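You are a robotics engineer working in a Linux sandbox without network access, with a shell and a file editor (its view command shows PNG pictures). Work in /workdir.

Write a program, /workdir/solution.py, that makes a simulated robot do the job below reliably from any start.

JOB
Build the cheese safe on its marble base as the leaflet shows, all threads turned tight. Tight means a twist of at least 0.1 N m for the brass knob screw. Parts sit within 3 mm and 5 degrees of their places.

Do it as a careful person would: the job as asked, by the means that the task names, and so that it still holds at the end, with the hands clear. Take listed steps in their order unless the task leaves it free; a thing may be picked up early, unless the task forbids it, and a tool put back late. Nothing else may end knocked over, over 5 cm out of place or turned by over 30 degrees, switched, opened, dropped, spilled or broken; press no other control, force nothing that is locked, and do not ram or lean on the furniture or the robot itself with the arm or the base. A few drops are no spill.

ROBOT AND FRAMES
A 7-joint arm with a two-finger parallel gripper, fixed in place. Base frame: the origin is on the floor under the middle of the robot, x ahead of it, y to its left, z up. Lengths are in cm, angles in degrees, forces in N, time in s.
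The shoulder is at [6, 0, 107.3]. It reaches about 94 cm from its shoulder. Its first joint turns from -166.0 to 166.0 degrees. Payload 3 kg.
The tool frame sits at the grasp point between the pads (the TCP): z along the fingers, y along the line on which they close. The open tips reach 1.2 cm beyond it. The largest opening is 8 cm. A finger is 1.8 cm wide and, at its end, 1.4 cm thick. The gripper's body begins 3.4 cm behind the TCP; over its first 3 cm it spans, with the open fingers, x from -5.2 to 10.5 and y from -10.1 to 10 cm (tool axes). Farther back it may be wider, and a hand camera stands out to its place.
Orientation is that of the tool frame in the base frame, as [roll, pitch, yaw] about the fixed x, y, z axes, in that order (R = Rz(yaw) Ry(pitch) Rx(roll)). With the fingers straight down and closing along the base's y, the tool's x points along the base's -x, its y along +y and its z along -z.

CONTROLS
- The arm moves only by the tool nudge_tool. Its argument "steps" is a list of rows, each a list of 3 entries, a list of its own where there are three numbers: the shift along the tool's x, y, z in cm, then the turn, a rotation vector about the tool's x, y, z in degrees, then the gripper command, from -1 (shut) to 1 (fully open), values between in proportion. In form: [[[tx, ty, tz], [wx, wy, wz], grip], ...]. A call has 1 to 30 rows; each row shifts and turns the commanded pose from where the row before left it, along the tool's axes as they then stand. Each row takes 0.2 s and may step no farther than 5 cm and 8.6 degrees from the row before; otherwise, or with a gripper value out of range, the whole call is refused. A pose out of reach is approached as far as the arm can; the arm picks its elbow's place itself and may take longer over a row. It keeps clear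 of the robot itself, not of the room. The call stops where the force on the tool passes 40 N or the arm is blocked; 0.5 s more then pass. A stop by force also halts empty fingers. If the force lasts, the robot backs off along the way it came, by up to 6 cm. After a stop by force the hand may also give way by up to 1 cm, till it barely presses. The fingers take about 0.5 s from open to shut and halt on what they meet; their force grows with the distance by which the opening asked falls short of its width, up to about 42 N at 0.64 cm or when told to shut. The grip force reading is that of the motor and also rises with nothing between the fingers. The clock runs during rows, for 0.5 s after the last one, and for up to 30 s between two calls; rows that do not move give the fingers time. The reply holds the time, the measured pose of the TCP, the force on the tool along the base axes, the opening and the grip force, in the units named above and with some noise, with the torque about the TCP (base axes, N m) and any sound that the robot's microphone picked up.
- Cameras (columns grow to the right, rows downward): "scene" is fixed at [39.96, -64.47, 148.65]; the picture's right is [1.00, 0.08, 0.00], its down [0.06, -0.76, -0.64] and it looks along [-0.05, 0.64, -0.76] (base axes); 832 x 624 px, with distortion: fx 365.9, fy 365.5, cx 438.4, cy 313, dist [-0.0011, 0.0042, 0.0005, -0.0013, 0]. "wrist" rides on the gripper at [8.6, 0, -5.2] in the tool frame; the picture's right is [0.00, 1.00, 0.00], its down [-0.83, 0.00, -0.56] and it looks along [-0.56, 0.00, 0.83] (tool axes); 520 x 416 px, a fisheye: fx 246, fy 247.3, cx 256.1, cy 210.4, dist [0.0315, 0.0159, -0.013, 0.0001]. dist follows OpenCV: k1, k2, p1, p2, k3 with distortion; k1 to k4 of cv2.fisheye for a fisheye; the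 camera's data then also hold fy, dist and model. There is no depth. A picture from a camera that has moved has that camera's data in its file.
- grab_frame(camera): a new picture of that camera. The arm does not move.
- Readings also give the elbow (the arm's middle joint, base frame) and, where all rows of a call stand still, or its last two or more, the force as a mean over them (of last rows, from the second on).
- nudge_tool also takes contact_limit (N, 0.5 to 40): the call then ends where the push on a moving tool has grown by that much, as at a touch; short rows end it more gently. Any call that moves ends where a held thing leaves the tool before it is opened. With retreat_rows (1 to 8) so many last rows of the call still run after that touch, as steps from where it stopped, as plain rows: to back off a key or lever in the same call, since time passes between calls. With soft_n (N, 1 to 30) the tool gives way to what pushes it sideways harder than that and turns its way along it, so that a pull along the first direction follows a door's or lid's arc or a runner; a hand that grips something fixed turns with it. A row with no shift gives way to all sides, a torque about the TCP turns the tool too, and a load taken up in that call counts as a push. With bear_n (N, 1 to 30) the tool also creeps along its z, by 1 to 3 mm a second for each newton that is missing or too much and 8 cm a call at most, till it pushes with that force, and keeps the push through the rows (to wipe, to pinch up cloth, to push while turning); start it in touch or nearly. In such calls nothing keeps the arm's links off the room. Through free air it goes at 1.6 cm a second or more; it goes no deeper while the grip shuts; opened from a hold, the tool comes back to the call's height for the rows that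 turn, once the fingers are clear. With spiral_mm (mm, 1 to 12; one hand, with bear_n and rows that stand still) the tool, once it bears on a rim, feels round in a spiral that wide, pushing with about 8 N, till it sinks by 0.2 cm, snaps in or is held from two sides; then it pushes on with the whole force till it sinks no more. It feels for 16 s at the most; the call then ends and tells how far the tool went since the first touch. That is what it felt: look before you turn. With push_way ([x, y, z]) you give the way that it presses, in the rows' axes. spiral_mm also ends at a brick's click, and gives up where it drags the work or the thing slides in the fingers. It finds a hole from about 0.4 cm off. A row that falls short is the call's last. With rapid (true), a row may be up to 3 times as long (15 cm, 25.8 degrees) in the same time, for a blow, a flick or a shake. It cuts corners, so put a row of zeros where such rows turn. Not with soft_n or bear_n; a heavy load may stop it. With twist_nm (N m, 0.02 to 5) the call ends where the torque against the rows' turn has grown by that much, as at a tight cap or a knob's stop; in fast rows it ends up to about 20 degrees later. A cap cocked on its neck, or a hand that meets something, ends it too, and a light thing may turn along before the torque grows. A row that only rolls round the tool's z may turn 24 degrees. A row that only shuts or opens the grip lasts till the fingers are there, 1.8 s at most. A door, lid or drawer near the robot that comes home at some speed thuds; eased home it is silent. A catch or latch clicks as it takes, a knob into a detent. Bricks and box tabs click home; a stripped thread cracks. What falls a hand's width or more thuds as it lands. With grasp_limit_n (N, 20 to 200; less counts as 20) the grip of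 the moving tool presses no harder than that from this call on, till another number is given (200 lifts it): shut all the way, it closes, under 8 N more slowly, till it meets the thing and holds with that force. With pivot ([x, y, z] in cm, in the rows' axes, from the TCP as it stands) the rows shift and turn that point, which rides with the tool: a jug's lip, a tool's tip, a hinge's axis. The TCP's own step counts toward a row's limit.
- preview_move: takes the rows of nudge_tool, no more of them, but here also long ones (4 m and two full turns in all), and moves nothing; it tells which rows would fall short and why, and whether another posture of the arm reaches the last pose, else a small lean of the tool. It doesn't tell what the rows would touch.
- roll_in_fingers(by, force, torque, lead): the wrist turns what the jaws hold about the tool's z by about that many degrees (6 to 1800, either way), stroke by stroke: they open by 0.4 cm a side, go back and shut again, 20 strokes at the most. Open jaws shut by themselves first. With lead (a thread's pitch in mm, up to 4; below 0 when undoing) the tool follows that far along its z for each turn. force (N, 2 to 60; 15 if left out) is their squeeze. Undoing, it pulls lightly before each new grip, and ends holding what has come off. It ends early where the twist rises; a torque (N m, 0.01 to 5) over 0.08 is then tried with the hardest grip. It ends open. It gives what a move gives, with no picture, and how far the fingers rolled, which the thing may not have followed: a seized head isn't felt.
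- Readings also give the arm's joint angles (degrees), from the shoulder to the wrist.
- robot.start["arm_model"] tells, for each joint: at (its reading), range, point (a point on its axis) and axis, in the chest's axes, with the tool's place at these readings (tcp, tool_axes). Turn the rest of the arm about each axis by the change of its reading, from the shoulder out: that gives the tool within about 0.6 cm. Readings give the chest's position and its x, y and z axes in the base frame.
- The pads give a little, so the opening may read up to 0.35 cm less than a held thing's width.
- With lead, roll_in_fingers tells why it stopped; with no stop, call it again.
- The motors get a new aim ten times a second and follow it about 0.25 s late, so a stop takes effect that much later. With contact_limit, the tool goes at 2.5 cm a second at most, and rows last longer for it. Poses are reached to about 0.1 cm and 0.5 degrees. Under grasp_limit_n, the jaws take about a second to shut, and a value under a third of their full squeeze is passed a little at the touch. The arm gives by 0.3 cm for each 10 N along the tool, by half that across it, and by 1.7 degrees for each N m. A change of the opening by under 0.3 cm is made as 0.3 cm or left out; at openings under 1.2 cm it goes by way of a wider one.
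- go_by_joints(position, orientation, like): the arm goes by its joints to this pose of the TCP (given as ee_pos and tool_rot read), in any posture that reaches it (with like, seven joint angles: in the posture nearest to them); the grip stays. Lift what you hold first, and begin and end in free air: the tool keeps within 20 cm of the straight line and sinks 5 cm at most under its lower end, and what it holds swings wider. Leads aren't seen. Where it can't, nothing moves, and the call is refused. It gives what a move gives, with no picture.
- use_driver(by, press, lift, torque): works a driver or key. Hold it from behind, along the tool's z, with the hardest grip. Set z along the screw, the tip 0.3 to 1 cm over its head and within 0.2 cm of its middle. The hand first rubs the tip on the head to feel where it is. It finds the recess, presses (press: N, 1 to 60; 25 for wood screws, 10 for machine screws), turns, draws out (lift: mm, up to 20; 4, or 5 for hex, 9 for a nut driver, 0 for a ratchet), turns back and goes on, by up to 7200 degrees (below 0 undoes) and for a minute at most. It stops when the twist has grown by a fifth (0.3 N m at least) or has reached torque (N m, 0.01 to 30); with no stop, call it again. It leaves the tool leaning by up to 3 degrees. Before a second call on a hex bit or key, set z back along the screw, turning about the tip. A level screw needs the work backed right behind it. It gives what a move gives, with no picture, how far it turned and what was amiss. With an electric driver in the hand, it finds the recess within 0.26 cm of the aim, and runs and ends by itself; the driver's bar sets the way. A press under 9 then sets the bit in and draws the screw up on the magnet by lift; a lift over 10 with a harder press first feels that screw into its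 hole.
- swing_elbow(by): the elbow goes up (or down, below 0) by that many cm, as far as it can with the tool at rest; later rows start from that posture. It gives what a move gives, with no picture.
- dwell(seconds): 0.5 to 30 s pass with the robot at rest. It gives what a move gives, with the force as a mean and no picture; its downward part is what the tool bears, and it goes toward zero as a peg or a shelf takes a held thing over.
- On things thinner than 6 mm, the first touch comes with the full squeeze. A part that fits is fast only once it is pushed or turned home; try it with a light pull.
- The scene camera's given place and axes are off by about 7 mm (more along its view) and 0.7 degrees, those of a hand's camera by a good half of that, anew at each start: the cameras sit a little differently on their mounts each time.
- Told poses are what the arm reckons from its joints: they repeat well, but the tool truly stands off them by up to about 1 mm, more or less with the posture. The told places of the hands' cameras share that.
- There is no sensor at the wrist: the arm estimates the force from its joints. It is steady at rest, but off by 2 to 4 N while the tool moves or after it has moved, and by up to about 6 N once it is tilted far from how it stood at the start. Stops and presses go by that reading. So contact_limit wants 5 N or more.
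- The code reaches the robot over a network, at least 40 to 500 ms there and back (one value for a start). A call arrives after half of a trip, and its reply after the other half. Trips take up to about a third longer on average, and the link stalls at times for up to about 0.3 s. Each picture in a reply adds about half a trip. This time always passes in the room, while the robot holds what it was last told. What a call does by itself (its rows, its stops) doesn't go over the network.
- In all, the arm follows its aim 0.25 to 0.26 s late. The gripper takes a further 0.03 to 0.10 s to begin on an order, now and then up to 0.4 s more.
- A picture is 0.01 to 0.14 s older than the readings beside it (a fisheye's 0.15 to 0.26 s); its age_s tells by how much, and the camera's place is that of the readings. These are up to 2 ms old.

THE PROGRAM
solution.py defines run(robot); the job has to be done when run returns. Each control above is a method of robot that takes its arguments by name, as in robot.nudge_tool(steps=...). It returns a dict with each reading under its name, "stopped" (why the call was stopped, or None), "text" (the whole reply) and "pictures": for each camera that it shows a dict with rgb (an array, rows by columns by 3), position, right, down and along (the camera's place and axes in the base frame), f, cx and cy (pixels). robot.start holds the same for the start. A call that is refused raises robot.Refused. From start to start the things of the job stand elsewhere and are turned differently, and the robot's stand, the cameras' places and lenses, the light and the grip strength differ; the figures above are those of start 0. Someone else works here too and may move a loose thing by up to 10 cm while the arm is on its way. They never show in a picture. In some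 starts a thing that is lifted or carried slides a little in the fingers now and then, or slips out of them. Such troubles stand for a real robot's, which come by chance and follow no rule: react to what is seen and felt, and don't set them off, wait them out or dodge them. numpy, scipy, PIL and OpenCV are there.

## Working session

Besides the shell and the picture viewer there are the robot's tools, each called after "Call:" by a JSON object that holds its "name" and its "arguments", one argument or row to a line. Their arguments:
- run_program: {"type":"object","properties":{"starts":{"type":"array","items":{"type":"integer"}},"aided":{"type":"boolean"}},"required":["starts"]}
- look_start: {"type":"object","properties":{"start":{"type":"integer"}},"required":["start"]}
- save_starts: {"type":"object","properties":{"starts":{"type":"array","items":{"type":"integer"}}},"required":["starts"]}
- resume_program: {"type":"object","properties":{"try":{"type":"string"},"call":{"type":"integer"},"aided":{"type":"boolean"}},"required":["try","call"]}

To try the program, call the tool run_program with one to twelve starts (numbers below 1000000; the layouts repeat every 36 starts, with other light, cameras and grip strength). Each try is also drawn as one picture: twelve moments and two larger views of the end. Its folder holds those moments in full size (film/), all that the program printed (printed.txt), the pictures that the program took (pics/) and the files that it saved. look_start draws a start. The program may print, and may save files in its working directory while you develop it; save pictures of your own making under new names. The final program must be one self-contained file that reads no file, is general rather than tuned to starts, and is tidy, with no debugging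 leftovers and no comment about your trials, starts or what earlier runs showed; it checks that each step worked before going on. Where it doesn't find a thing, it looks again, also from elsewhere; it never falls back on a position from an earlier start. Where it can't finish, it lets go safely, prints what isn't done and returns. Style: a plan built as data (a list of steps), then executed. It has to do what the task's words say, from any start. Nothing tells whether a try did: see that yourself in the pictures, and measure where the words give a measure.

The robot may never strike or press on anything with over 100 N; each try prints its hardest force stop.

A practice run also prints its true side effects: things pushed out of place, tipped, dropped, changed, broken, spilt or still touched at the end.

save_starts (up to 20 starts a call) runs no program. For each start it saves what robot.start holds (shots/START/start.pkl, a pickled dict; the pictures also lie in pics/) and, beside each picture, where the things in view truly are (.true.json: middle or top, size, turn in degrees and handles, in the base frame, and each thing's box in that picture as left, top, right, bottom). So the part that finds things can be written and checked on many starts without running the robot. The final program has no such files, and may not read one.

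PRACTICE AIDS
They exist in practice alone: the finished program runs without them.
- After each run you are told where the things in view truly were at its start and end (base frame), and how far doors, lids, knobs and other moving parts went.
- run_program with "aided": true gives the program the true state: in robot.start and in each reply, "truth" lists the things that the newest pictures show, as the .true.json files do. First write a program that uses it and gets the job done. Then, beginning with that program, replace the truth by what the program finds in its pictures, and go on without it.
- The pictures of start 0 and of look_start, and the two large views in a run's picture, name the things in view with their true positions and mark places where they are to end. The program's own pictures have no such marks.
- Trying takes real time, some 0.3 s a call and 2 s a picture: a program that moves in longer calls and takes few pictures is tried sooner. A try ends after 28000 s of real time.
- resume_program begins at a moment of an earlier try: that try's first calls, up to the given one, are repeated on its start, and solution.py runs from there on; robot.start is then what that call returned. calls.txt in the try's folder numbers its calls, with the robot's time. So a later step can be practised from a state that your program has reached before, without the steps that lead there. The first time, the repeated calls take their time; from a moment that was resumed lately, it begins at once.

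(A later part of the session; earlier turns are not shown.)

```bash
cd /workdir; cat src/g_bench.py
```

```text
# ------------------------------------------------------------------------------------- bench

CRUISE = 24.7           # the empty hand's height over the table, clear of all but the leaflet
HEADROOM, SIDEROOM = 3.0, 2.5
SURVEY = ([(48, a, 108, -8) for a in (55, 75, 95)] + [(68, a, 106, -15) for a in range(85, -16, -20)]
          + [(48, a, 108, -8) for a in (-25, -5, 15, 35)])      # distance, azimuth, height, tilt
CONTENTS = {"stand": [("post", (x, y, SEAT)) for x, y in PITS],
            "rack": [("panel", (x, y, SEAT)) for x, y in SLOTS],
            "block": [("screw", (0, -3, 3.2)), ("driver", (0, 3, 0.5))]}
LOOSE_HOLDERS = ("stand", "rack")       # what they hold may lean
LEANT_IN_PIT = grid(rx=(13, 0.5), ry=(13, 0.5))


class Thing:
    """Something on the table. One that is carried by another, or by the arm, is placed in that frame."""

    def __init__(self, kind, place=None, carrier=None):
        self.kind, self.shape, self.place, self.carrier = kind, SHAPES[kind], place, carrier
        self.lost = False       # its place is unknown
        self.fallen = False     # it may lie anyhow and on anything
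        self.colours = None     # how common each colour is on it
        self.home = None        # its seat in the holder that it was taken from

    @property
    def pose(self):
        return self.carrier.pose @ self.place if self.carrier else self.place

    @pose.setter
    def pose(self, pose):
        self.place = self.carrier.pose.inverse() @ pose if self.carrier else pose

    @property
    def ground(self):
        """What stands on the table for it: its holder, or itself."""
        return self.carrier if isinstance(self.carrier, Thing) else self

    def hand_to(self, carrier):
        pose, self.carrier = self.pose, carrier
        self.pose = pose


class Bench:
    """What is known of the table, and the ways to move over it and to look at it."""

    def __init__(self, arm):
        self.arm, self.things = arm, []
        self.table_z = self.table_tint = self.table = None
        self.memory = {}        # for a part, views of where it could fall

    def all(self, kind):
        return [thing for thing in self.things if thing.kind == kind]

    def one(self, kind):
        return self.all(kind)[0]

    def load(self, carrier):
        return [thing for thing in self.things if thing.carrier is carrier]

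    def roofed(self, thing):
        return any(part.kind == "roof" for part in self.load(thing))

    def standing(self, *exempt):
        """The things whose places are known, but for what the hand holds."""
        return [thing for thing in self.things
                if thing not in exempt and thing.carrier is not self.arm and not thing.lost]

    def surroundings(self, *exempt):
        """All standing things as one shape."""
        shape = Shape()
        for thing in self.standing(*exempt):
            shape.include(thing.shape, thing.pose)
        return shape

    def items(self, *exempt):
        return [(thing.shape, thing.pose) for thing in self.standing(*exempt)]

    def scene(self, *exempt):
        """The table and what stands on it, as (shape, pose)."""
        return [(TABLE, self.table)] + self.items(*exempt)

    def from_edge(self, point):
        """How far inside the table's outline a point lies."""
        return (TABLE_HALF - np.abs(self.table.inverse()(point)[:2])).min()

    def table_gap(self, points):
        return -TABLE.depths(self.table.inverse()(points)).max()

    def free_spots(self, part):
        """Places on the table with room around them, the handiest first."""
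        spots = spots_in_reach(50, self.table_z)
        rooms = cKDTree(self.surroundings(part).cloud[:, :2]).query(spots[:, :2])[0]
        merits = np.array([min(room, 12, 1.5 * self.from_edge(spot)) - 0.04 * norm(spot - part.pose.p)
                           - 0.5 * max(0.0, norm(spot - SHOULDER) - 80) for spot, room in zip(spots, rooms)])
        merits[rooms < np.abs(part.shape.cloud[:, :2]).max() * 1.42 + 1] = -99
        for _ in range(5):
            spot = spots[merits.argmax()]
            merits[np.linalg.norm(spots - spot, axis=1) < 7] -= 50
            yield spot

    # Moving

    def way_to(self, goal, low):
        """Stations that lead over everything to above the goal.

        A held part is carried low, to keep a fall short. The empty hand cruises, or if low keeps the goal's height.
        """
        arm, shares = self.arm, np.linspace(0, 1, 40)[:, None]
        relief = Relief(self.items(), self.table_z).widened(SIDEROOM)
        start, end = arm.stations_to(goal)
        line = start + shares * (end - start)
        least = np.maximum(line[:, 2], self.table_z + CRUISE)
        if self.load(arm) or low:
            least = np.r_[np.full(len(line) - 1, low * end[2]), end[2]]
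        body = np.vstack([hand_cloud(arm.width)] + [held.place(held.shape.cloud) for held in self.load(arm)])
        bodies = np.array([body @ pose_at(station).R.T for station in line])
        across = unit(np.cross(Z, end[:3] - start[:3]))

        def bent(first, second):
            way = line.copy()
            way[:, :3] += 3 * shares * (1 - shares) * ((1 - shares) * first + shares * second) * across
            needed = way[:, 2] + HEADROOM - relief.gap(bodies + way[:, None, :3])
            way[:, 2] = ndimage.grey_closing(np.maximum(needed, least), 5)
            return way

        def risk(way):
            falls = way[:, 2] + bodies[..., 2].min(1) - self.table_z
            exposure = 1 + 0.25 * falls + 2 * (relief.at(way) > self.table_z + 0.5) + [
                0.7 * max(0.0, 8 - self.from_edge(p)) + max(0.0, norm(p - SHOULDER) - 82) for p in way[:, :3]]
            return np.linalg.norm(np.diff(way[:, :3], axis=0, prepend=[start[:3]]), axis=1) @ exposure

        bends = product(range(-24, 25, 12), repeat=2)
        way = min((bent(*bend) for bend in bends), key=risk) if self.load(arm) else bent(0, 0)
        tall = self.surroundings().cloud
        tall = tall[tall[:, 2] > self.table_z + 10]
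        for station in way:
            station[2] += next((extra for extra in range(0, 12, 2) if clearance(
                within_reach(pose_at(station).raised(extra)), arm.width, tall) > 1.5), 12)
        stairs = np.repeat(way, 2, axis=0)
        stairs[1:-1, 2] = np.repeat(np.maximum(way[1:, 2], way[:-1, 2]), 2)
        return [start, *stairs]

    def fly(self, goal, low=False):
        """Goes over everything to above the goal, as near as the arm reaches at that height."""
        arm, loaded = self.arm, bool(self.load(self.arm))
        spare = min(1.2, max(0.3, min(spare_reach(arm.aim), spare_reach(goal))))
        path = [within_reach(pose, spare) for pose in through(self.way_to(goal, low), 2 if loaded else 3.5)]
        arm.go(path)
        arm.raise_elbow()
        if arm.aim.gap(path[-1])[0] > 0.3 or arm.aim.gap(path[-1])[1] > 1:
            arm.move(path[-1])

    def look_from(self, tool, low=False):
        self.fly(tool, low)
        return self.arm.picture()

    # Measuring

    def outline_of(self, thing):
        """The shape of a thing with all that sits in it."""
        shape = Shape().include(thing.shape, Pose())
        for part in self.load(thing):
            shape.include(part.shape, part.place)
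        if thing.kind in LOOSE_HOLDERS:
            shape.rows = thing.shape.rows
        if self.roofed(thing):
            shape.rows = shape.rows[shape.rows[:, 2] > ROOF_SEAT + 1]
            shape.walls = [(z[z > KNOB_SEAT], radius[z > KNOB_SEAT], slope[z > KNOB_SEAT], *rest)
                           for z, radius, slope, *rest in shape.walls]
        return shape

    def blockers(self, thing, tool, near):
        """What may hide a thing near a point from the camera."""
        return [(other.shape, tool @ other.place if other.carrier is self.arm else other.pose)
                for other in self.things if thing not in (other, other.carrier) and not other.lost
                and (other.carrier is self.arm or norm(other.pose.p - near) < 35)]

    def fit(self, thing, views, spread, pose=None, **options):
        """Fits a thing, with all that sits in it, to the pictures."""
        shape, pose = self.outline_of(thing), pose or thing.pose
        for view in views:
            view.blockers = self.blockers(thing, view.tool, pose.p)
        fit = fit_pose(views, shape, pose, spread, **options)
        dbg_fit(thing.kind, views, shape, pose, fit)
        return fit

    def confirm(self, thing, view, doubt=0.3):
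        """Whether a thing that stands on the table is about where it was; its place is refined if so."""
        if thing.fallen:
            view.blockers = self.blockers(thing, view.tool, thing.pose.p)
            fit = fit_fallen([view], thing.kind, thing.pose, doubt=0.15)
            return fit.quality > 0.3 or fit.count < 20
        spin, least = 0 if thing.kind in SPINLESS else 3 * doubt, 0.72 if thing.kind in LOOSE_HOLDERS else 0.58
        fit = self.fit(thing, [view], (doubt, doubt, 0.04, 0, 0, spin), moves=SLID_ON_TABLE,
                       enough=least + (0.16 if doubt > 0.25 else 0.02))
        if fit.quality < least or fit.count < 20:
            return False
        thing.pose = Pose.upright([*fit.pose.p[:2], self.table_z], fit.pose.yaw)
        return True

    def fit_lean(self, post, views):
        """Measures how a post leans in its pit or socket."""
        fit = self.fit(post, views, (0.08, 0.08, 0.03, 0.7, 0.7, 1), frame=post.pose.raised(0.7), moves=LEANT_IN_PIT,
                       enough=0.8)
        if fit.quality > 0.6:
            post.pose = fit.pose

    def mend_grooves(self, post, views):
        """Corrects which way an upright post's grooves are thought to face; tells whether that was needed."""
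        for view in views:
            view.blockers = self.blockers(post, view.tool, post.pose.p)
        if post.pose.lean > 90:
            post.pose = turned_about_middle(post.shape, post.pose, UPSIDE_DOWN)
        yaw = turn_by_grooves(views, post.pose)
        dbg("grooves", yaw)
        post.pose = post.pose @ Pose(R=turn(yaw * Z))
        return yaw != 0

    # Finding

    def survey(self, turned=0.0):
        """Pictures of the whole table, from high up."""
        arm, views = self.arm, []
        for distance, angle, height, tilt in SURVEY:
            angle += turned
            tool = Pose(around(distance, angle, height), pointing(angle, tilt))
            if self.table_z is None:
                start, end = arm.stations_to(tool)
                arm.go(through([start, np.r_[start[:2], end[2], start[3:]], end], 3.5))
            else:
                self.fly(tool)
            views.append(arm.picture())
        return views

    def chart(self, views, centre=None, half=None):
        low, high = ((-20, -65), (105, 105)) if centre is None else (centre[:2] - half, centre[:2] + half)
        for view in views:
            view.camera = view.tool @ self.arm.mount
            view.blockers = [(held.shape, view.tool @ held.place) for held in self.load(self.arm)]
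        return Chart(views, self.table_tint, self.table_z, low, high)

    def find_table(self, chart):
        """Fits the table's outline to the views from over it, in which its sides are hidden."""
        def fit(pose):
            views = [view for view in chart.views if (np.abs(pose.inverse()(view.camera.p)[:2]) < TABLE_HALF).all()]
            return fit_pose(views, TABLE, pose, (1, 1, 0, 0, 0, 1), reaches=(9, 7, 5, 4, 3, 2, 1.5))

        best = max(map(fit, chart.table_poses()), key=lambda fit: fit.support)
        dbg("table", best.quality, best.pose.p, best.pose.yaw)
        if best.quality < 0.5:
            raise Trouble("the table's edges were not found")
        self.table = best.pose

    def find(self, thing, chart, yaws=None, rough=False):
        """Looks for a thing in the chart and checks the likeliest places by their edges."""
        period, least, looks = LOOKS[thing.kind]
        if self.roofed(thing):
            looks = [(material, ROOF_SEAT + height, *rest) for material, height, *rest in LOOKS["roof"][2]]
        distances = np.linalg.norm(chart.places - SHOULDER[:2], axis=-1)
        allowed = (distances > 28) & (distances < 108)
        if self.table:
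            allowed &= chart.within(self.table(TABLE.cloud))
        for other in self.standing(thing) if thing.lost else ():
            if other.carrier is None:
                allowed &= ~chart.within(other.pose(other.shape.cloud))
        spread = (0.5, 0.5, 1.5 * rough, 3 * (thing.kind == "leaflet"), 0, 3 * (thing.kind not in SPINLESS))
        reaches = (10, 8, 6, 4, 3, 2) if rough or thing.kind == "leaflet" else (4, 3, 2, 1.5)
        found = []
        for score, pose in chart.candidates(looks, yaws or range(0, period or 1, 6), allowed, 3):
            if score > least and not (found and found[0][0] > score + 1):
                views = sorted(chart.views, key=lambda v: norm(v.camera.p - pose.p) - 99 * v.shows(pose.p[None])[0])
                fit = self.fit(thing, views[:1 if rough else 4], spread, pose, reaches=reaches,
                               moves=SLID_ON_TABLE, enough=0.74)
                if fit.quality > 0.55:
                    found.append((score + fit.quality, fit.pose))
        if found:
            thing.pose, thing.lost = max(found, key=lambda entry: entry[0])[1], False
        dbg("find", thing.kind, [(round(float(f[0]), 2), f[1].p) for f in found])
        return bool(found)

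    def discover(self, kind, chart, **options):
        """Adds a thing, with what it holds, if the chart shows it."""
        thing = Thing(kind, Pose())
        group = [thing] + [Thing(part, Pose(at), thing) for part, at in CONTENTS.get(kind, [])]
        thing.lost = True
        self.things += group
        if not self.find(thing, chart, range(-150, 30, 4) if kind == "leaflet" else None, **options):
            del self.things[-len(group):]
        return not thing.lost

    def find_again(self, thing):
        """Looks for a thing that is no longer where it was: nearby first, then everywhere."""
        dbg("find again", thing.kind)
        if thing.fallen:
            return self.trace(thing)
        was, facing = thing.pose, azimuth(thing.pose.p)
        yaws = None if thing.kind in SPINLESS else list(was.yaw + np.arange(-45, 46, 5))
        views = [self.look_from(Pose(was.p + 32 * Z + 9 * toward(facing + side), pointing(facing + yaw, -8)))
                 for side, yaw in ((120, 0), (0, -20), (-120, 0))]
        if not (self.find(thing, self.chart(views, was.p, 28), yaws) or
                self.find(thing, self.chart(self.survey()), yaws)):
            raise Trouble(f"the {thing.kind} was not found again")

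    # Tracing a fallen part

    def learn_colours(self, part, views):
        """Notes a part's colours, to know it again. Of beech, only the lit faces differ from the table."""
        scene, bins = self.scene(part) + [(FALLEN_SHAPES[part.kind], part.pose)], []
        for view in views:
            indices = render(view, scene, -0.08)[1]
            bins.append(colour_bins(view, indices == 0, blur_for(part.kind))[indices == len(scene) - 1])
        bins = np.sort(np.concatenate(bins))
        part.colours = palette(bins[int(0.7 * len(bins)):] if part.kind in BEECH else bins, 1.5)

    def guesses(self, part, views, low, high, count, hunch=None):
        """How a part may lie in a box, as (colour score, edge fit) for the three likeliest spots and for a hunch."""
        shape, scene, found = FALLEN_SHAPES[part.kind], self.scene(part), []
        clues = Clues(views, scene, part)
        settled = sorted(map(clues.settle, clues.spots(low, high, count)), key=lambda entry: -entry[0])
        for score, ways in settled:
            middle = ways[-1][0](shape.middle)
            if len(found) < 4 and all(norm(middle - fit.pose(shape.middle)) > 1.0 for _, fit in found):
                near = sorted(views, key=lambda view: norm(view.camera.p - middle))[:5]
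                for view in near:
                    view.blockers = scene[1:]
                fits = [fit_lookalikes(near, part.kind, *way) for way in ways + [(hunch, False)] * bool(hunch and not found)]
                for fit in fits:
                    fit.quality -= 0.3 * clues.misfit(fit.pose)
                found.append((score, max(fits, key=lambda fit: fit.support)))
                dbg("guess", part.kind, (score, found[-1][1].quality), found[-1][1].count, found[-1][1].pose(shape.middle), found[-1][1].pose.lean, tuple(fit.quality for fit in fits))
        dbg_guess(self, part, views, low, high, count, hunch)
        return found

    def views_round(self, point, low=False):
        facing = azimuth(point)
        return [self.look_from(Pose(point - 3 * toward(facing + yaw), pointing(facing + yaw)), low)
                for yaw in ((-65, 45, 155) if low else (195, 120, 45, -30, -105))]

    def examine(self, part, far_views=()):
        """Looks closely at a fallen part from all round, from over its full length; tells whether it is there."""
        shape = FALLEN_SHAPES[part.kind]
        middle, size = part.pose(shape.middle), np.ptp(shape.cloud, axis=0).max()
        over = np.r_[middle[:2], part.pose(shape.cloud)[:, 2].min() + min(size, 13) + 4]
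        views = self.views_round(over, low=True) + list(far_views)
        found = self.guesses(part, views, middle - size / 3 - 1, middle + size / 3 + 1, 2, part.pose)
        dbg_truth(part.kind)
        fits = [fit for _, fit in found if fit.quality > (0.35 if part in self.memory else 0.52)]
        if not fits:
            return False
        part.pose = max(fits, key=lambda fit: fit.support).pose
        if part.kind == "post" and abs(part.pose.R[2, 2]) > 0.96:
            self.mend_grooves(part, views)
        for post in self.all("post"):
            if post.carrier and norm(post.pose.p - middle) < 14 and not self.roofed(post.carrier):
                self.fit_lean(post, views[:3])
        return True

    def memorise(self, part, points):
        """Takes pictures round some points, against which a tiny part will stand out if it falls there."""
        self.arm.grip(OPEN)
        self.memory[part] = [view for point in points for view in self.views_round(point)]
        for view in self.memory[part]:
            view.image[render(view, [(part.shape, part.pose)], 0.4)[1] == 0] = np.nan

    def look_again(self, earlier):
        view = self.look_from(earlier.tool)
        view.earlier = earlier
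        return view

    def trace(self, part):
        """Finds a part however it lies: near where it was last known to be, or else anywhere on the table."""
        self.arm.grip(OPEN)
        fell = np.r_[part.pose.p[:2], self.table_z + 0.3]
        part.carrier, part.place, part.lost, part.fallen = None, Pose(fell), True, True
        views = [self.look_again(view) for view in self.memory.get(part, [])] or self.views_round(fell)
        corners = self.table(TABLE.cloud)[:, :2]
        dbg("TRACE", part.kind, fell); dbg_truth(part.kind)

        def merit(score, fit):
            return score + (0 if part in self.memory else fit.quality - 0.005 * norm(fit.pose.p - fell))

        for wide in (False, True):
            low, high = (corners.min(0), corners.max(0)) if wide else (fell[:2] - 22, fell[:2] + 22)
            views += self.survey() if wide and part not in self.memory else []
            found = self.guesses(part, views, [*low, fell[2]], [*high, fell[2] + 19], 9)
            for score, fit in sorted(found, key=lambda entry: -merit(*entry)):
                if norm(fit.pose.p - SHOULDER) < 100 and (score > 0.2 or part not in self.memory):
                    part.place, part.lost = fit.pose, False
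                    if self.examine(part, sorted(views, key=lambda view: norm(view.camera.p - fit.pose.p))[:3]):
                        return
                    part.place, part.lost = Pose(fell), True
        raise Trouble(f"the {part.kind} was not found again")

    # Calibrating

    def calibrate(self):
        """Finds the camera's true mount and the hand's lean from views of the base, and the table's height by touch."""
        arm, base = self.arm, self.one("base")
        facing, start, views = azimuth(base.pose.p), base.pose, []
        for yaw, tilt, ahead in ((0, 20, -12), (-80, 0, 0), (0, -25, 6), (90, 0, 0), (170, 0, 0)):
            views.append(self.look_from(Pose(start.p + ahead * toward(facing + yaw), pointing(facing + yaw, tilt))))

        def placed(x, view):
            return start.varied([*x[6:9], 0, 0, x[9]]), skewed(view.tool, x[10:]) @ arm.told_mount.varied(x)

        def solve(x, doubt):
            sightings = [(view, base.shape, lambda x, view=view: placed(x, view)) for view in views]
            fit = fit_edges(sightings, [0.5] * 3 + [0.7] * 3 + [1, 1, doubt, 2, 0.2, 0.2], (4, 3, 2, 1.5, 1.5), x)
            dbg("calibration", fit.x, fit.quality, start.p)
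            return fit, placed(fit.x, views[0])[0]

        marks = np.array([(x, y, SLAB) for x, y in CORNERS] + [ROD_TOP * Z])
        wide = grid(x=(2.4, 0.3), y=(2.4, 0.3), z=(2, 0.5), rz=(2, 2))
        seen = [view.project(self.fit(base, [view], (1, 1, 1, 1, 1, 2), moves=wide).pose(marks)) for view in views]

        def misses(x):
            return np.concatenate([x] + [(view.project(placed(x, view)[0](marks), placed(x, view)[1]) - uv).ravel()
                                         for view, uv in zip(views, seen)])

        fit, pose = solve(least_squares(misses, np.zeros(12), loss="soft_l1").x, 1.5)
        if fit.quality < 0.75:
            return False
        arm.grip(0)
        on_rod = Pose(pose.p + (ROD_TOP + TIP) * Z, pointing(facing + 170))
        arm.creep(on_rod.raised(1.5))
        missed = arm.feel(on_rod.raised(-1.0), pace=0.1)
        touched = arm.pose.p[2] - ROD_TOP - TIP
        arm.move(arm.aim.raised(3))
        arm.grip(OPEN)
        if missed:
            return False
        start = pose.raised(touched - pose.p[2])
        fit, base.pose = solve(np.r_[fit.x[:6], np.zeros(4), fit.x[10:]], 0.03)
        self.table_z, arm.mount, arm.skew = base.pose.p[2], arm.told_mount.varied(fit.x), fit.x[10:]
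        arm.aim = skewed(arm.aim, arm.skew)
        return True
```

```bash
cd /workdir; cat src/e_tracing.py
```

```text
# ------------------------------------------------------------------------------ fallen parts

BINS, BIN_OFFSET, BIN_SIZE = (32, 56, 80), (22, 24, 44), np.float32([0.12, 0.025, 0.035])
SLID_ON_TABLE = grid(x=(1.5, 0.15), y=(1.5, 0.15), rz=(4.5, 1.5))
UPRIGHT, UPSIDE_DOWN, ON_SIDE = np.eye(3), turn(180 * unit(X + Y)), turn(90 * X)
# How a part may lie on something level. Any other way counts as leaning.
LANDINGS = {"sleeve": [UPRIGHT, ON_SIDE], "shelf": [UPRIGHT], "post": [UPRIGHT, ON_SIDE], "panel": [ON_SIDE],
            "roof": [UPRIGHT], "knob": [UPRIGHT, UPSIDE_DOWN, ON_SIDE], "screw": [UPSIDE_DOWN, turn(77 * X)],
            "driver": [ON_SIDE]}
HANGINGS = {"screw": [(UPRIGHT, SHANK)]}      # how a part may hang in a slot, and how deep
# The turns about its middle after which a part fills about the same space.
LOOKALIKES = {"post": [turn(a * Z) for a in range(45, 360, 45)], "driver": [turn(90 * Z)], "panel": [turn(90 * Y)],
              "roof": [turn(45 * Z)], "screw": [UPSIDE_DOWN]}


def colour_bins(view, on_table, scale):
    """Each pixel's colour relative to that of the table within some pixels of it, which evens out the light."""
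    colours = tints(cv2.GaussianBlur(view.image, (0, 0), 0.7))
    small, weights = colours[::4, ::4], np.float32(on_table[::4, ::4, None])
    trust = weights
    for _ in range(3):
        sums = np.dstack([small * trust, trust])
        sums = cv2.GaussianBlur(sums, (0, 0), scale / 4) + 0.02 * sums.mean((0, 1))
        table = sums[..., :3] / (sums[..., 3:] + 1e-9)
        trust = weights / (1 + (((small - table) / BIN_SIZE) ** 2).sum(-1, keepdims=True) ** 2)
    colours -= cv2.resize(np.float32(table), colours.shape[1::-1])
    colours[(colours[..., 0] < -1) & (colours[..., 2] < 0.5)] = (-1.5, 0, 0)     # black has no hue
    return np.ravel_multi_index(np.moveaxis((colours / BIN_SIZE + BIN_OFFSET).astype(int), -1, 0), BINS, mode="clip")


def blur_for(kind):
    return 70 if kind in ("shelf", "roof") else 20


def palette(bins, spread):
    """How common each colour is among the given ones, with some spread in brightness."""
    counts = np.bincount(bins, minlength=np.prod(BINS)).reshape(BINS) / max(len(bins), 1)
    return ndimage.gaussian_filter(counts.astype(np.float32), (spread, 0.8, 0.8)).ravel()


def render(view, items, margin):
    """For each pixel, the distance to the nearest of the (shape, pose) items and its index; -1 for none."""
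    height, width = view.image.shape[:2]
    uv = np.stack(np.meshgrid(np.arange(0.5, width, 2), np.arange(0.5, height, 2)), -1).reshape(-1, 2)
    rays, eye, far = view.rays(uv), view.camera.p, 200.0
    distances, indices = np.where(view.frames(uv), far, 0), np.full(len(uv), -1)
    for index, (shape, pose) in enumerate(items + [(view.hand, view.tool)]):
        back, offset = pose.inverse(), pose(shape.middle) - eye
        beyond = norm(offset) ** 2 - (norm(np.ptp(shape.cloud, axis=0)) / 2 + margin) ** 2
        near = np.flatnonzero((rays @ offset > np.sqrt(max(beyond, 0))) | (beyond < 0))
        hit = far * shape.entries(back(eye), back(eye + far * rays[near]), margin)
        nearer = hit < distances[near]
        distances[near[nearer]], indices[near[nearer]] = hit[nearer], index
    return [np.kron(a.reshape(height // 2, -1), np.ones((2, 2), a.dtype))
            for a in (distances.astype(np.float32), indices.astype(np.int8))]


def novelty(view, distances):
    """From 0 to 1, how much each pixel differs from the earlier view, broad changes of the light aside."""
    height, width = distances.shape
    uv = np.stack(np.meshgrid(np.arange(width), np.arange(height)), -1).reshape(-1, 2)
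    points = view.camera.p + view.rays(uv) * np.maximum(distances, 10).reshape(-1, 1)
    then = view.earlier.sample(view.earlier.project(points).reshape(height, width, 2))
    change = np.nan_to_num(np.log((view.image + 25) / (then + 25)))
    change -= (cv2.medianBlur(np.uint8(np.clip(128 + 200 * change, 0, 255)), 25) - 128.0) / 200
    grey = change.mean(-1, keepdims=True)
    size = (grey[..., 0] ** 2 + 4 * ((change - grey) ** 2).sum(-1)) ** 2
    return size / (size + 0.2 ** 4)


class Clues:
    """Where pictures show a part's colours in place of what is known to be there, or else something new.

    The scene's first item is the table.
    """

    def __init__(self, views, scene, part):
        self.views, self.kind, self.shape = views, part.kind, FALLEN_SHAPES[part.kind]
        self.scene, self.relief, self.floor = scene, Relief(scene, 0), Relief(scene[:1], 0)
        self.distances, indices = map(np.array, zip(*(render(view, scene, 0.2) for view in views)))
        self.distances[indices < 0] = 0
        bins = np.array([colour_bins(view, index == 0, blur_for(part.kind)) for view, index in zip(views, indices)])
        signs = np.zeros(bins.shape, np.float32)
        for index in np.unique(indices):
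            where = indices == index
            signs[where] = ((part.colours / (part.colours + palette(bins[where], 0.7) + 2e-4)) ** 2)[bins[where]]
        signs = [novelty(view, distances) if view.earlier else sign
                 for view, distances, sign in zip(views, self.distances, signs)]
        self.signs = [(sign + cv2.morphologyEx(sign, cv2.MORPH_CLOSE, np.ones((7, 7)))) / 2 for sign in signs]

    def at(self, points):
        """From 0 to 1, how much the pictures speak for the part being at each point."""
        total, count = 0, min(1.0, 0.2 * len(self.views))
        for view, distances, signs in zip(self.views, self.distances, self.signs):
            u, v = np.clip(view.project(points) + 0.5, 0, np.array(signs.shape[::-1]) - 1).astype(int).T
            shown = np.linalg.norm(points - view.camera.p, axis=-1) < distances[v, u].T + 0.6
            total, count = total + shown * signs[v, u].T, count + shown
        return total / count

    def spots(self, low, high, count):
        """The likeliest places for the part in a box, among those that are near to something it could rest on."""
        size = np.ptp(self.shape.cloud, axis=0)
        ticks = [np.arange(a, b, np.clip(size.min() / 2, 0.5, 0.9)) for a, b in zip(low, high)]
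        level = np.stack(np.meshgrid(*ticks[:2], [0.0], indexing="ij"), -1)[:, :, 0]
        score = ndimage.uniform_filter(np.stack([np.float32(self.at(level + z * Z)) for z in ticks[2]], -1), 2)
        best = np.argsort(-score, axis=None)[:20000]
        spots = np.transpose([t[i] for t, i in zip(ticks, np.unravel_index(best, score.shape))])
        spots = spots[spots[:, 2] - self.relief.widened(2).at(spots) < size.max() + 0.3]
        for _ in range(count):
            if len(spots):
                yield spots[0]
                spots = spots[np.linalg.norm((spots - spots[0])[:, :2], axis=1) > 3]

    def settle(self, spot):
        """Breeds resting poses around a spot toward those that cover the clues best.

        Gives the best score, and (pose, whether it is level) for each of the part's landings, for leaning,
        and for being wedged in among things that may have given way.
        """
        shape, rng, relief = self.shape, np.random.default_rng(0), self.relief.widened(-0.25)
        size = np.ptp(shape.cloud, axis=0)
        points = (rng.random((20000, 3)) - 0.5) * (size + 2) + shape.middle
        depths, gap = shape.depths(points), min(0.9, 0.4 * size.max())
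        inside, outside = points[depths > 0][:50], points[(depths < -gap / 2) & (depths > -gap)][:40]
        centre, score, found = inside.mean(0), 0.0, []
        for landing, sunk in [(R, 0) for R in LANDINGS[self.kind]] + HANGINGS.get(self.kind, []) + [(None, 0), (None, 12)]:
            level = landing is not None
            R = turn(rng.uniform(0, 360, (200, 1)) * Z) @ landing if level else Rotation.random(1000, rng).as_matrix()
            p = spot - np.einsum("nij,nj->ni", R, rng.choice(inside, len(R)) - centre)
            for scale in np.geomspace(1, 0.12, 14):
                turns = R.transpose(0, 2, 1)
                bodies = (shape.cloud - centre) @ turns + p[:, None]
                over = relief.gap(bodies)
                p[:, 2] -= np.clip(0 if not level else np.inf, over, np.minimum(over + sunk, self.floor.gap(bodies)))
                within, without = (self.at((points - centre) @ turns + p[:, None]) for points in (inside, outside))
                scores = within.mean(1) - 0.7 * without.mean(1)
                best = np.argsort(-scores)[:12 if level else 40]
                pose = Pose(p[best[0]], R[best[0]]) @ Pose(-centre)
                jolts = rng.normal(size=(8 * len(best), 6)) * scale * (1, 1, 1, not level, not level, 1)
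                jolts[:len(best)] = 0
                p = np.tile(p[best], (8, 1)) + jolts[:, :3] * (0.15 + 0.04 * size.max())
                R = turn(jolts[:, 3:] * 90 / (3 + size.max())) @ np.tile(R[best], (8, 1, 1))
            score, found = max(score, scores.max()), found + [(pose, level)]
        return score, found

    def misfit(self, pose):
        """How far the part would hover over what is known, and how much of it would be sunk into that."""
        points = pose(self.shape.cloud)
        depths = np.max([shape.depths(at.inverse()(points)) for shape, at in self.scene], 0)
        sunk = np.clip(depths - 0.1, 0, 0.5)[self.shape.cloud[:, 2] > (SHANK if self.kind == "screw" else -1)]
        return max(self.relief.widened(1).gap(points), 0) + 4 * sunk.mean()


def turned_about_middle(shape, pose, R):
    return pose @ Pose(shape.middle - R @ shape.middle, R)


def fit_fallen(views, kind, pose, level=False, doubt=1.0):
    """Refines the pose of a part that may lie anyhow, or that stays as level as it is."""
    shape = FALLEN_SHAPES[kind]
    tips, spin = min(8.0, 40 / np.ptp(shape.cloud, axis=0).max()), 0 if kind in SPINLESS else 6
    frame = Pose(pose(shape.middle), None if level else pose.R)
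    spread = doubt * np.array([0.4, 0.4, 0, 0, 0, 6] if level else [0.4, 0.4, 0.4, tips, tips, spin])
    fit = fit_pose(views, shape, pose, spread, frame, reaches=(7, 5, 4, 3, 2, 1.5, 1.5)[-3 - round(4 * doubt):])
    dbg_fit(kind, views, shape, pose, fit, "fallen")
    return fit


def fit_lookalikes(views, kind, pose, level):
    """Of the poses nearby that fill about the same space, the one whose edges fit best."""
    shape, fits = FALLEN_SHAPES[kind], []
    for R in [np.eye(3)] + LOOKALIKES.get(kind, []):
        start = turned_about_middle(shape, pose, R)
        frame = Pose(start(shape.middle), None if level else start.R)
        if level:
            start = next(sweep(views, shape, start, frame, SLID_ON_TABLE), start)
        else:
            shift = min(0.5, 0.1 * np.ptp(shape.cloud, axis=0).max())
            start = climb(views, shape, start, frame, (shift, shift, shift, 5, 5, 10 * (kind not in SPINLESS)))
        fits.append(fit_fallen(views, kind, start, level, 0.5))
    return fit_fallen(views, kind, max(fits, key=lambda fit: fit.support).pose, doubt=0.3)


def turn_by_grooves(views, pose):
    """The quarter turn of an upright post after which its grooves lie where its top shows dark notches."""
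    notches = pose([[POST_HIGH * Z + out * toward(yaw) + side * toward(yaw + 90)
                     for out in (0.68, 0.82, 0.95) for side in (-0.15, 0, 0.15)] for yaw in range(0, 360, 90)])
    brightness = sum((np.log(view.sample(view.project(notches)).sum(-1) + 10).mean(1) for view in views
                      if view.shows(pose([(POST_HIGH + 0.2) * Z]))[0]), np.zeros(4))
    return 90 * int((brightness + np.roll(brightness, -1)).argmin())
```

```bash
cd /workdir; sed -n 1,360p src/h_hands.py
```

```text
# ---------------------------------------------------------------------------------- handling

class Handling(NamedTuple):
    """How a kind of part is held."""
    height: float       # of the grasp point over the foot of the standing part
    ledge: float        # of the surface under the fingertips over that foot
    width: float        # that the fingers read when they hold it
    opening: float      # of the fingers as they come in
    yaws: range         # the hand's possible headings in the part's frame
    tilts: tuple        # the hand's possible tilts
    play: tuple         # how much the part may shift and turn in the fingers, in the tool's axes
    pinches: tuple      # the heights at which it can be taken when it has fallen over


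ANY_YAW, ANY_TILT = range(0, 360, 10), (0, 10, 15, -10, -15, -20, -24, -28, -32, -36, -40, -45)
ROUND_PLAY = (0.3, 0.1, 0.05, 0.5, 1, 0)
HANDLING = {
    "sleeve": Handling(3.3, 0.0, 2.3, 4.0, ANY_YAW, ANY_TILT, ROUND_PLAY, (2.1, 3.3)),
    "shelf": Handling(2.1, 0.6, 2.7, 4.4, ANY_YAW, ANY_TILT, ROUND_PLAY, ()),
    "post": Handling(10.5, 0.0, 2.17, 3.6, range(0, 360, 90), (0,), (0.2, 0.1, 0.04, 0.7, 1, 1), (8, 10.5, 6, 3)),
    "panel": Handling(9.8, 0.0, 0.55, 2.2, range(180, 181), (0,), (0.2, 0.03, 0.04, 0.3, 0.7, 0.3), ()),
    "roof": Handling(2.55, ROOF_PLATE, 4.27, 6.4, ANY_YAW, ANY_TILT, (0.2, 0.1, 0.04, 0.3, 0.7, 1), ()),
    "knob": Handling(1.6, 0.0, 3.3, 5.0, ANY_YAW, ANY_TILT, ROUND_PLAY, (0.9,)),
    "screw": Handling(2.75, 1.3, 0.9, 2.4, range(0, 360, 5), (10, -10), (0.15, 0.05, 0.03, 0, 0, 0), (1.45, 0.6)),
    "driver": Handling(17.7, 0.0, 3.15, 5.0, range(90, 360, 180), (0,), (0.1, 0.05, 0.04, 0.7, 1, 0), (16.5, 18)),
}
# The turns that leave a part as it was.
SYMMETRIES = {"sleeve": [UPSIDE_DOWN], "post": [UPSIDE_DOWN], "panel": [turn(180 * axis) for axis in (X, Y, Z)]}
TOPPLES = {"knob": 98, "screw": 122}       # leans from which a part falls onto its side
# Where on the pads a fallen part may be pinched, in the tool's frame.
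PADS = [np.array([x, 0, z]) for x in (0, -0.35, 0.35, -0.62, 0.62) for z in (0, 0.45, 0.75, 0.92)]
HOLDER_HIGH = {"stand": SLAB, "rack": RACK_HIGH, "block": BLOCK_HIGH}
STEEPEST, STEEPEST_SHUT = np.cos(np.radians(72)), 0.72      # the fingers' least dip; the most of their shutting
SCOOP_TILT, PAD_STEP = 38, np.array([0, OPEN / 2 + 0.42, -1.15])
SLID_IN_FINGERS = grid(x=(1.0, 0.1), z=(2.0, 0.1), ry=(10, 1)) - (0, 0, 1.5, 0, 0, 0)
SPUN_IN_FINGERS = grid(x=(0.45, 0.15), z=(0.72, 0.12), ry=(7.5, 1.5), rz=(10, 1)) - (0, 0, 0.6, 0, 0, 0)
LEANT_IN_HOLE, LEANT_IN_SLOT = grid(rx=(5, 0.4), ry=(5, 0.4)), grid(rx=(5, 0.25))
# Sideways offsets that are tried in turn when a part does not go in.
OFFSETS = [0.1 * np.array([x, y, 0]) for x, y in ((0, 0), (0, 0), (0, 1), (0, -1), (1, 0), (-1, 0), (1, 1), (-1, -1),
                                                  (1, -1), (-1, 1), (0, 2), (0, -2), (2, 0), (-2, 0))]


class Seat(NamedTuple):
    """Where a part can be put. A lift is the part's height over that place."""
    carrier: Thing      # None for the table
    place: Pose
    mouth: float        # the lift at which it enters
    drop: float = 0.0   # the highest lift at which it may be let go

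    def pose(self, lift=0.0):
        return (self.carrier.pose @ self.place if self.carrier else self.place).raised(lift)

    def lift_of(self, part):
        return part.pose.p[2] - self.pose().p[2]

    def turned(self, step):
        """The seat with the part turned about its axis by each multiple of the step."""
        return [self._replace(place=self.place @ Pose(R=turn(yaw * Z))) for yaw in range(0, 360, step)]


def poses_of(part):
    """Poses that describe a part equally well: upright ones if there are any, else with a level y axis if it is round."""
    poses = [turned_about_middle(part.shape, part.pose, R) for R in [np.eye(3)] + SYMMETRIES.get(part.kind, [])]
    if any(pose.lean < 15 for pose in poses) or part.kind not in SPINLESS:
        return [pose for pose in poses if pose.lean < 15] or poses
    return [pose @ Pose(R=turn((heading(pose.R[2]) + spin) * Z))
            for pose in poses for spin in ((0,) if pose.lean < 170 else (0, 30, 60))]


def lies_flat(pose):
    """Whether a panel's faces are too level for the fingers to shut on them."""
    return abs(pose.R[2, 1]) > STEEPEST_SHUT


def tipped_up(pose, short=0.0):
    """A flat panel, tipped up about its lower long edge to where it can be pinched, or so many degrees less."""
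    side = -np.sign(pose.R[2, 1])
    rise = max(0.0, 90 - SCOOP_TILT - short - heading((abs(pose.R[2, 1]), pose.R[2, 2])))
    return pose @ Pose(0.3 * side * Y, turn(rise * side * X)) @ Pose(-0.3 * side * Y)


def scoop(pose, grasp):
    """The poses by which the step behind one finger's pad gets under a flat panel's edge and lifts it.

    The finger presses on a little as it rises, to keep the edge on the step. Shutting does the last 18 degrees.
    """
    R, ahead = tipped_up(pose).R @ grasp.R, -unit(pose.R[:, 2] * (1, 1, 0))
    step = R @ (PAD_STEP * (1, -np.sign(R[2, 1]), 1))
    edges = [tipped_up(pose, short)((grasp.p[0], -0.3 * np.sign(pose.R[2, 1]), PANEL_HIGH)) for short in (90, 38, 28, 18)]
    way = [Pose(edge - step + 0.15 * (edge[2] - edges[0][2]) * ahead, R) for edge in edges]
    beside = way[0].shifted(-2.4 * ahead)
    return [beside.raised(4.5), beside] + way


def panel_grasps(pose):
    """Grasps along the upper long edge of a fallen panel. The camera sees it best from beyond its end."""
    flat = lies_flat(pose)
    for x, tilt in product((0, 1.5, 3, 4.2, 5.2, -1.5, -3, -5.2), (0,) if flat else range(-70, 71, 10)):
        grasp = Pose((x, 0, PANEL_HIGH - 0.7), pointing(180, tilt))
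        down = -((tipped_up(pose) if flat else pose) @ grasp).R[2, 2]
        if down > STEEPEST and pose.R[2, 2] > -0.3:
            yield 0.4 * (1 - down) + (0.08 if flat else 0.02) * abs(x) + 0.2 * (x < 0) + 0.004 * abs(tilt), grasp


def grasps_of(part, pose):
    """The ways to hold a part that is at a pose, each as a cost and the tool's pose in the part's frame."""
    rule = HANDLING[part.kind]
    if part.kind == "panel" and part.fallen:
        yield from panel_grasps(pose)
    elif pose.lean < 15 or not rule.pinches:
        deepest = 0.4 * (part.kind == "screw" and part.fallen)      # it may stand free, on its tip
        for tilt, yaw, deeper in product(rule.tilts, rule.yaws, {0, deepest}):
            tips = TIP * np.cos(np.radians(tilt)) + FINGER_HALF * np.sin(np.radians(abs(tilt)))
            height = max(rule.height, rule.ledge + tips + 0.12) - deeper
            yield 0.006 * abs(tilt) + deepest - deeper, Pose(height * Z, pointing(yaw, tilt))
    else:
        for R in (pointing(yaw, tilt) for yaw in range(0, 360, 90) for tilt in range(-180, 180, 5)):
            _, slope, down = -pose.R[2] @ R
            if down > STEEPEST and abs(slope) < STEEPEST_SHUT:
                for (rank, height), pad in product(enumerate(rule.pinches), PADS):
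                    yield 0.4 * (1 - down) + 0.05 * rank + 0.2 * pad @ pad, Pose(height * Z - R @ pad, R)


class Push(NamedTuple):
    """A straight push with the shut fingers."""
    cost: float
    start: Pose         # of the tool
    shift: np.ndarray
    end: Pose           # of the part


def laid_flat(part, pose, level):
    """A lying part's pose once it has come to rest on a level."""
    up = pose.R[:, 1 if part.kind == "panel" else np.abs(pose.R[2]).argmax()]
    flat = turned_about_middle(part.shape, pose, pose.R.T @ swing(up * np.sign(up[2]), Z) @ pose.R)
    return flat.raised(level - flat(part.shape.cloud)[:, 2].min())


class Pusher:
    """Foresees where pushes along a lying part's own axes would take it."""

    RUN_UP, LENGTHS = 0.8, np.arange(0, 36, 0.5)

    def __init__(self, part, scene):
        self.part, self.relief, cloud = part, Relief(scene, 0), part.shape.cloud
        self.near, self.firm = self.relief.widened(1.25), self.relief.widened(-1.5)
        self.core = np.unique(np.clip(cloud, cloud.min(0) + 0.29, cloud.max(0) - 0.29).round(1), axis=0)
        self.hand = hand_cloud(0)[hand_cloud(0)[:, 2] > -6] - TIP * Z

    def pushes(self, pose):
        """All pushes from a pose."""
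        halves, round_ = np.ptp(self.part.shape.cloud, axis=0) / 2, self.part.kind in SPINLESS + ("driver",)
        if round_ and abs(pose.R[2, 2]) > 0.96:
            ways = [(toward(yaw), halves[0]) for yaw in range(0, 360, 30)]
        else:
            ways = [(sign * pose.R[:, index], halves[index]) for index in ((2,) if round_ else range(3))
                    for sign in (1, -1) if abs(pose.R[2, index]) < 0.42 and np.ptp(self.core[:, index]) > 0.1]
        for axis, half in ways:
            yield from self.along(pose, axis, half)

    def along(self, pose, axis, half):
        ahead, middle, core = unit(axis * (1, 1, 0)), pose(self.part.shape.middle), pose(self.core)
        rear, shifts = middle - half * axis, self.LENGTHS[:, None] * ahead
        rear[2] = max(rear[2], self.relief.at(rear + 0.3 * ahead) + 0.3)
        bodies = core + (shifts + self.LENGTHS[:, None] * max(axis[2], 0) * Z)[:, None]
        levels = self.relief.at(bodies).max(1)
        firm = (self.firm.at(middle + shifts) > levels - 0.1) & (levels > 0)
        open_way = np.logical_and.accumulate(self.relief.gap(bodies) > min(0, self.relief.gap(core)) - 0.05)
        open_way[2:] &= np.logical_and.accumulate(levels > levels[0] - 0.5)[:-2]    # it drops away from the fingers
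        propped = (abs(axis[2]) < 0.09) & ~firm[0] & (self.LENGTHS < 7) & (levels > levels[0] - 0.1)
        costs = 8 + self.LENGTHS + 0.5 * np.cumsum(self.near.gap(bodies) < 0)
        left = open_way & (firm | propped) & (self.LENGTHS > 0)
        for lean, yaw in product((0, 13, 26), (0, 180, 90, 270)):
            R = turn(-lean * toward(azimuth(rear) + 90)) @ pointing(heading(ahead) + yaw)
            nose = R @ turn(yaw * Z) @ -X * (1.4 if yaw % 180 else FINGER_HALF)
            tip = (rear - nose - self.RUN_UP * ahead) * (1, 1, 0)
            if not left.any() or spare_roll(Pose(tip, R)) < 25:
                continue
            tips = tip + np.vstack([[0 * ahead], shifts[1:] + self.RUN_UP * ahead])
            heights = np.maximum.accumulate(0.2 - self.relief.gap(self.hand @ R.T + tips[:, None]))
            radii = np.linalg.norm((tips - SHOULDER)[:, :2], axis=1)
            can = np.logical_and.accumulate((heights + nose[2] < rear[2] + 0.05) & (radii > 30) & (radii < 79 + 0.3 * lean))
            for i in np.flatnonzero(left & can):
                moved, start = pose.shifted(shifts[i]), tip + max(heights[i], rear[2] - 1) * Z - TIP * R[:, 2]
                yield Push(costs[i] + 2 * (yaw % 180 > 0) + 0.1 * lean, Pose(start, R), tips[i] - tip,
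                           laid_flat(self.part, moved, levels[i]) if firm[i] else moved)
            left &= ~can

    def looks_free(self, pose):
        """Whether a finger could get under a panel's long edge, or down on both sides of another part."""
        if self.part.kind == "panel":
            spots = pose([(x, 0, z) for x in range(-5, 6, 2) for z in (-0.6, PANEL_HIGH + 0.6)])
            return (spots[:, 2] - self.near.at(spots)).max() > 2.2
        spots = pose(self.part.shape.middle) + 2.5 * np.array([X, Y, -X, -Y])
        return self.near.gap(spots) > 0 and self.firm.at(spots).min() > 0

    def search(self, pose, possible):
        """Where runs of pushes lead, the cheapest first, as (first push, pose). The first push has to be possible."""
        order, seen, expanded = count(), set(), set()
        queue = sorted((push.cost, next(order), push, push.end) for push in self.pushes(pose) if possible(push))
        while queue and len(expanded) < 500:
            cost, _, first, end = heappop(queue)
            fine, coarse = (tuple(np.round((end.p - pose.p) / step)) for step in (0.5, 2.5))
            if fine not in seen and self.looks_free(end):
                yield first, end
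            for push in self.pushes(end) if coarse not in expanded else ():
                heappush(queue, (cost + push.cost, next(order), first, push.end))
            seen.add(fine)
            expanded.add(coarse)


class Hands:
    """Taking parts and putting them in."""

    def __init__(self, bench):
        self.arm, self.bench = bench.arm, bench
        self.goals = self.bound_for = None      # the seats that the part in hand may go to, and the chosen one
        self.mishaps = 0                        # since that part was taken

    @property
    def held(self):
        return next(iter(self.bench.load(self.arm)), None)

    def see(self, thing, station):
        """Looks at a thing from over a station, and finds it again if it was moved."""
        for _ in range(3):
            view = self.bench.look_from(station())
            if self.bench.confirm(thing.ground, view):
                return view
            self.bench.find_again(thing.ground)
        raise Trouble(f"the {thing.ground.kind} could not be measured")

    # Choosing a grasp

    def tip_gap(self, tools, opening, others):
        """How far the fingertips stay from the table and from the other things."""
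        corners = rectangle(2 * FINGER_HALF, opening) + rectangle(2 * FINGER_HALF, opening + 2.8)
        tips = np.vstack([tool([(x, y, TIP) for x, y in corners]) for tool in tools])
        return min(self.bench.table_gap(tips), -others.depths(tips).max())

    def ease(self, tools, opening, others, floor=-np.inf):
        """How comfortably the arm comes down through the poses: 1 with room to spare, below 0 where it can't.

        It looks no further once the result is below the floor.
        """
        bench = self.bench

        def measures():
            for tool in tools[::-1]:
                yield 4 * bench.table_gap(tool(finger_cloud(opening)))
                yield bench.table_gap(tool(BODY_CLOUD))
                yield min(spare_reach(tool) / 1.3, spare_bend(tool) / 3, spare_roll(tool) / 12)
                yield wrist_of(tool)[2] - LINK_RADIUS - 1 - bench.table_z
            yield 4 * self.tip_gap(tools, opening, others)
            for tool in tools[::-1] + [within_reach(tools[0].raised(7))]:
                yield clearance(tool, opening, others.cloud) / 1.5

        ease = 1.0
        for measure in measures():
            ease = min(ease, measure)
            if ease < floor:
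                break
        return ease

    def way_in(self, part, pose, grasp):
        """The fingers' opening and the poses by which they come to a grasp on a part that is at a pose."""
        tool, opening = pose @ grasp, HANDLING[part.kind].opening
        if part.kind == "screw" and not part.fallen:
            return opening, [tool.shifted(3 * part.carrier.pose.R @ -Y + 2 * Z), tool]
        if part.kind == "panel" and lies_flat(pose):
            return OPEN, scoop(pose, grasp)
        return opening, [tool.varied([0, 0, -4.5, 0, 0, 0]), tool]

    def best_seat(self, part, grasp, seats, others, floor=-np.inf):
        """The easiest of the seats to reach with a grasp, with its ease; None if all are below the floor."""
        best = floor, None
        for seat in seats:
            up = seat.place.R[2] @ grasp.R
            if -up[2] > STEEPEST - 0.1 and abs(up[1]) < 0.2:
                tools = [seat.pose(lift) @ grasp for lift in (seat.mouth + 0.5, seat.drop)]
                cost = 0.0002 * abs(wrist_roll(tools[0])) + 0.003 * seat.place.lean * (part.kind == "screw")
                ease = self.ease(tools, HANDLING[part.kind].opening, others, best[0] + cost) - cost
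                best = max(best, (ease, seat), key=lambda entry: entry[0])
        return best

    def best_grasp(self, part, seats, least, doubt=0.0):
        """The best way to take a part to one of the seats: its ease, the part's pose and the grasp from that pose.

        The doubt is taken off the ease of getting to the part.
        """
        others = self.bench.surroundings(part)
        in_holder = part.kind == "screw" and not part.fallen
        beside = self.bench.surroundings(part, part.carrier) if in_holder else others
        ups = np.array([seat.place.R[2] for seat in seats])
        options = [(cost + 0.0002 * abs(wrist_roll(pose @ grasp)), pose, grasp) for pose in poses_of(part)
                   for cost, grasp in grasps_of(part, pose) if (-ups @ grasp.R[:, 2]).max() > STEEPEST]
        merit, best = -np.inf, (least, None, None)
        for cost, pose, grasp in sorted(options, key=lambda option: option[0]):
            floor = max(least, merit + cost)
            if floor > 0.98:
                break
            opening, way = self.way_in(part, pose, grasp)
            ease = self.ease(way, opening, beside, floor + doubt) - doubt
            if pose.lean >= 15 and part.kind not in ("shelf", "roof") and ease > floor:
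                ease = min(ease, clearance(grasp, opening, part.shape.cloud) / 0.6)
            if ease > floor:
                ease = min(ease, self.best_seat(part, grasp, seats, others, floor)[0])
            if ease > floor:
                merit, best = ease - cost, (ease, pose, grasp)
        return best

    def rests(self, part):
        """Where a part can be set down upright."""
        if part.kind == "panel":
            taken = [panel.place.p[:2] for panel in self.bench.load(part.home.carrier) if panel is not part]
            return [seat for slot in SLOTS if all(norm(slot - at) > 2 for at in taken)
                    for seat in part.home._replace(place=Pose((*slot, SEAT))).turned(180)]
        if part.kind == "screw":        # let go along one of the rack's slots, it comes to hang by its head
            heads = [self.bench.one("rack").pose @ Pose((x, y, RACK_HIGH + 0.5), turn(yaw * Z) @ turn(dip * Y))
                     for dip in (0, 35, 55, 75, 90) for yaw in (0, 180) for x in (0, -3.5, 3.5) for _, y in SLOTS]
            return [seat for head in heads for seat in Seat(None, head @ Pose(-1.45 * Z), 1.3, 0.5).turned(90)]
        if part.kind == "driver":
            return part.home.turned(30)
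        return [seat for spot in self.bench.free_spots(part) for seat in Seat(None, Pose(spot), 0.7).turned(30)]

    def beds(self, part):
        """Where a fallen part can be laid down, or left to topple, so that a slanting hand gets at its top."""
        others, rule, beds = self.bench.surroundings(part), HANDLING[part.kind], []
        for spot, yaw in product(self.bench.free_spots(part) if rule.pinches else (), range(0, 360, 30)):
            tools = [Pose(spot + 2.5 * Z + 0.4 * rule.pinches[0] * toward(yaw), pointing(yaw + flip, tilt))
                     for flip, tilt in ((180, 38), (0, -45))]
            if max(self.ease([tool], rule.opening, others, 0.6) for tool in tools) > 0.6:
                for lean in (90, TOPPLES[part.kind]) if part.kind in TOPPLES and part.pose.lean > 130 else (90,):
                    R = turn(yaw * Z) @ turn(lean * Y)
                    bed = Pose(spot - R @ part.shape.middle, R)
                    beds += Seat(None, bed.raised(spot[2] - bed(part.shape.cloud)[:, 2].min()), 0.7).turned(90)
        return beds

    def options(self, part, seats):
        """Where a part could be taken, the best first: the given seats, or places from which to take it anew."""
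        over = part.fallen and 15 < part.pose.lean < (165 if part.kind in SYMMETRIES else 181)
        if not (over and part.kind in ("post", "screw")):
            yield seats
        if part.fallen:
            yield self.rests(part)
        if over:
            yield self.beds(part)

    def plan(self, part, seats):
        """A grasp for the best of the options, which become the goals; None if there is none."""
        for least in (0.2, 0.0) if part.fallen else (-0.4,):
            for goals in filter(None, self.options(part, seats)):
                ease, pose, grasp = self.best_grasp(part, goals, least)
                if grasp:
                    dbg("grasp", part.kind, "yaw", hand_yaw(grasp.R), "tilt", tilt_of(grasp), (ease, tilt_of(pose @ grasp), pose.lean), grasp.p, "to", goals[0].carrier and goals[0].carrier.kind, goals[0].place.lean)
                    part.pose, self.goals = pose, goals
                    return grasp
        return None
```

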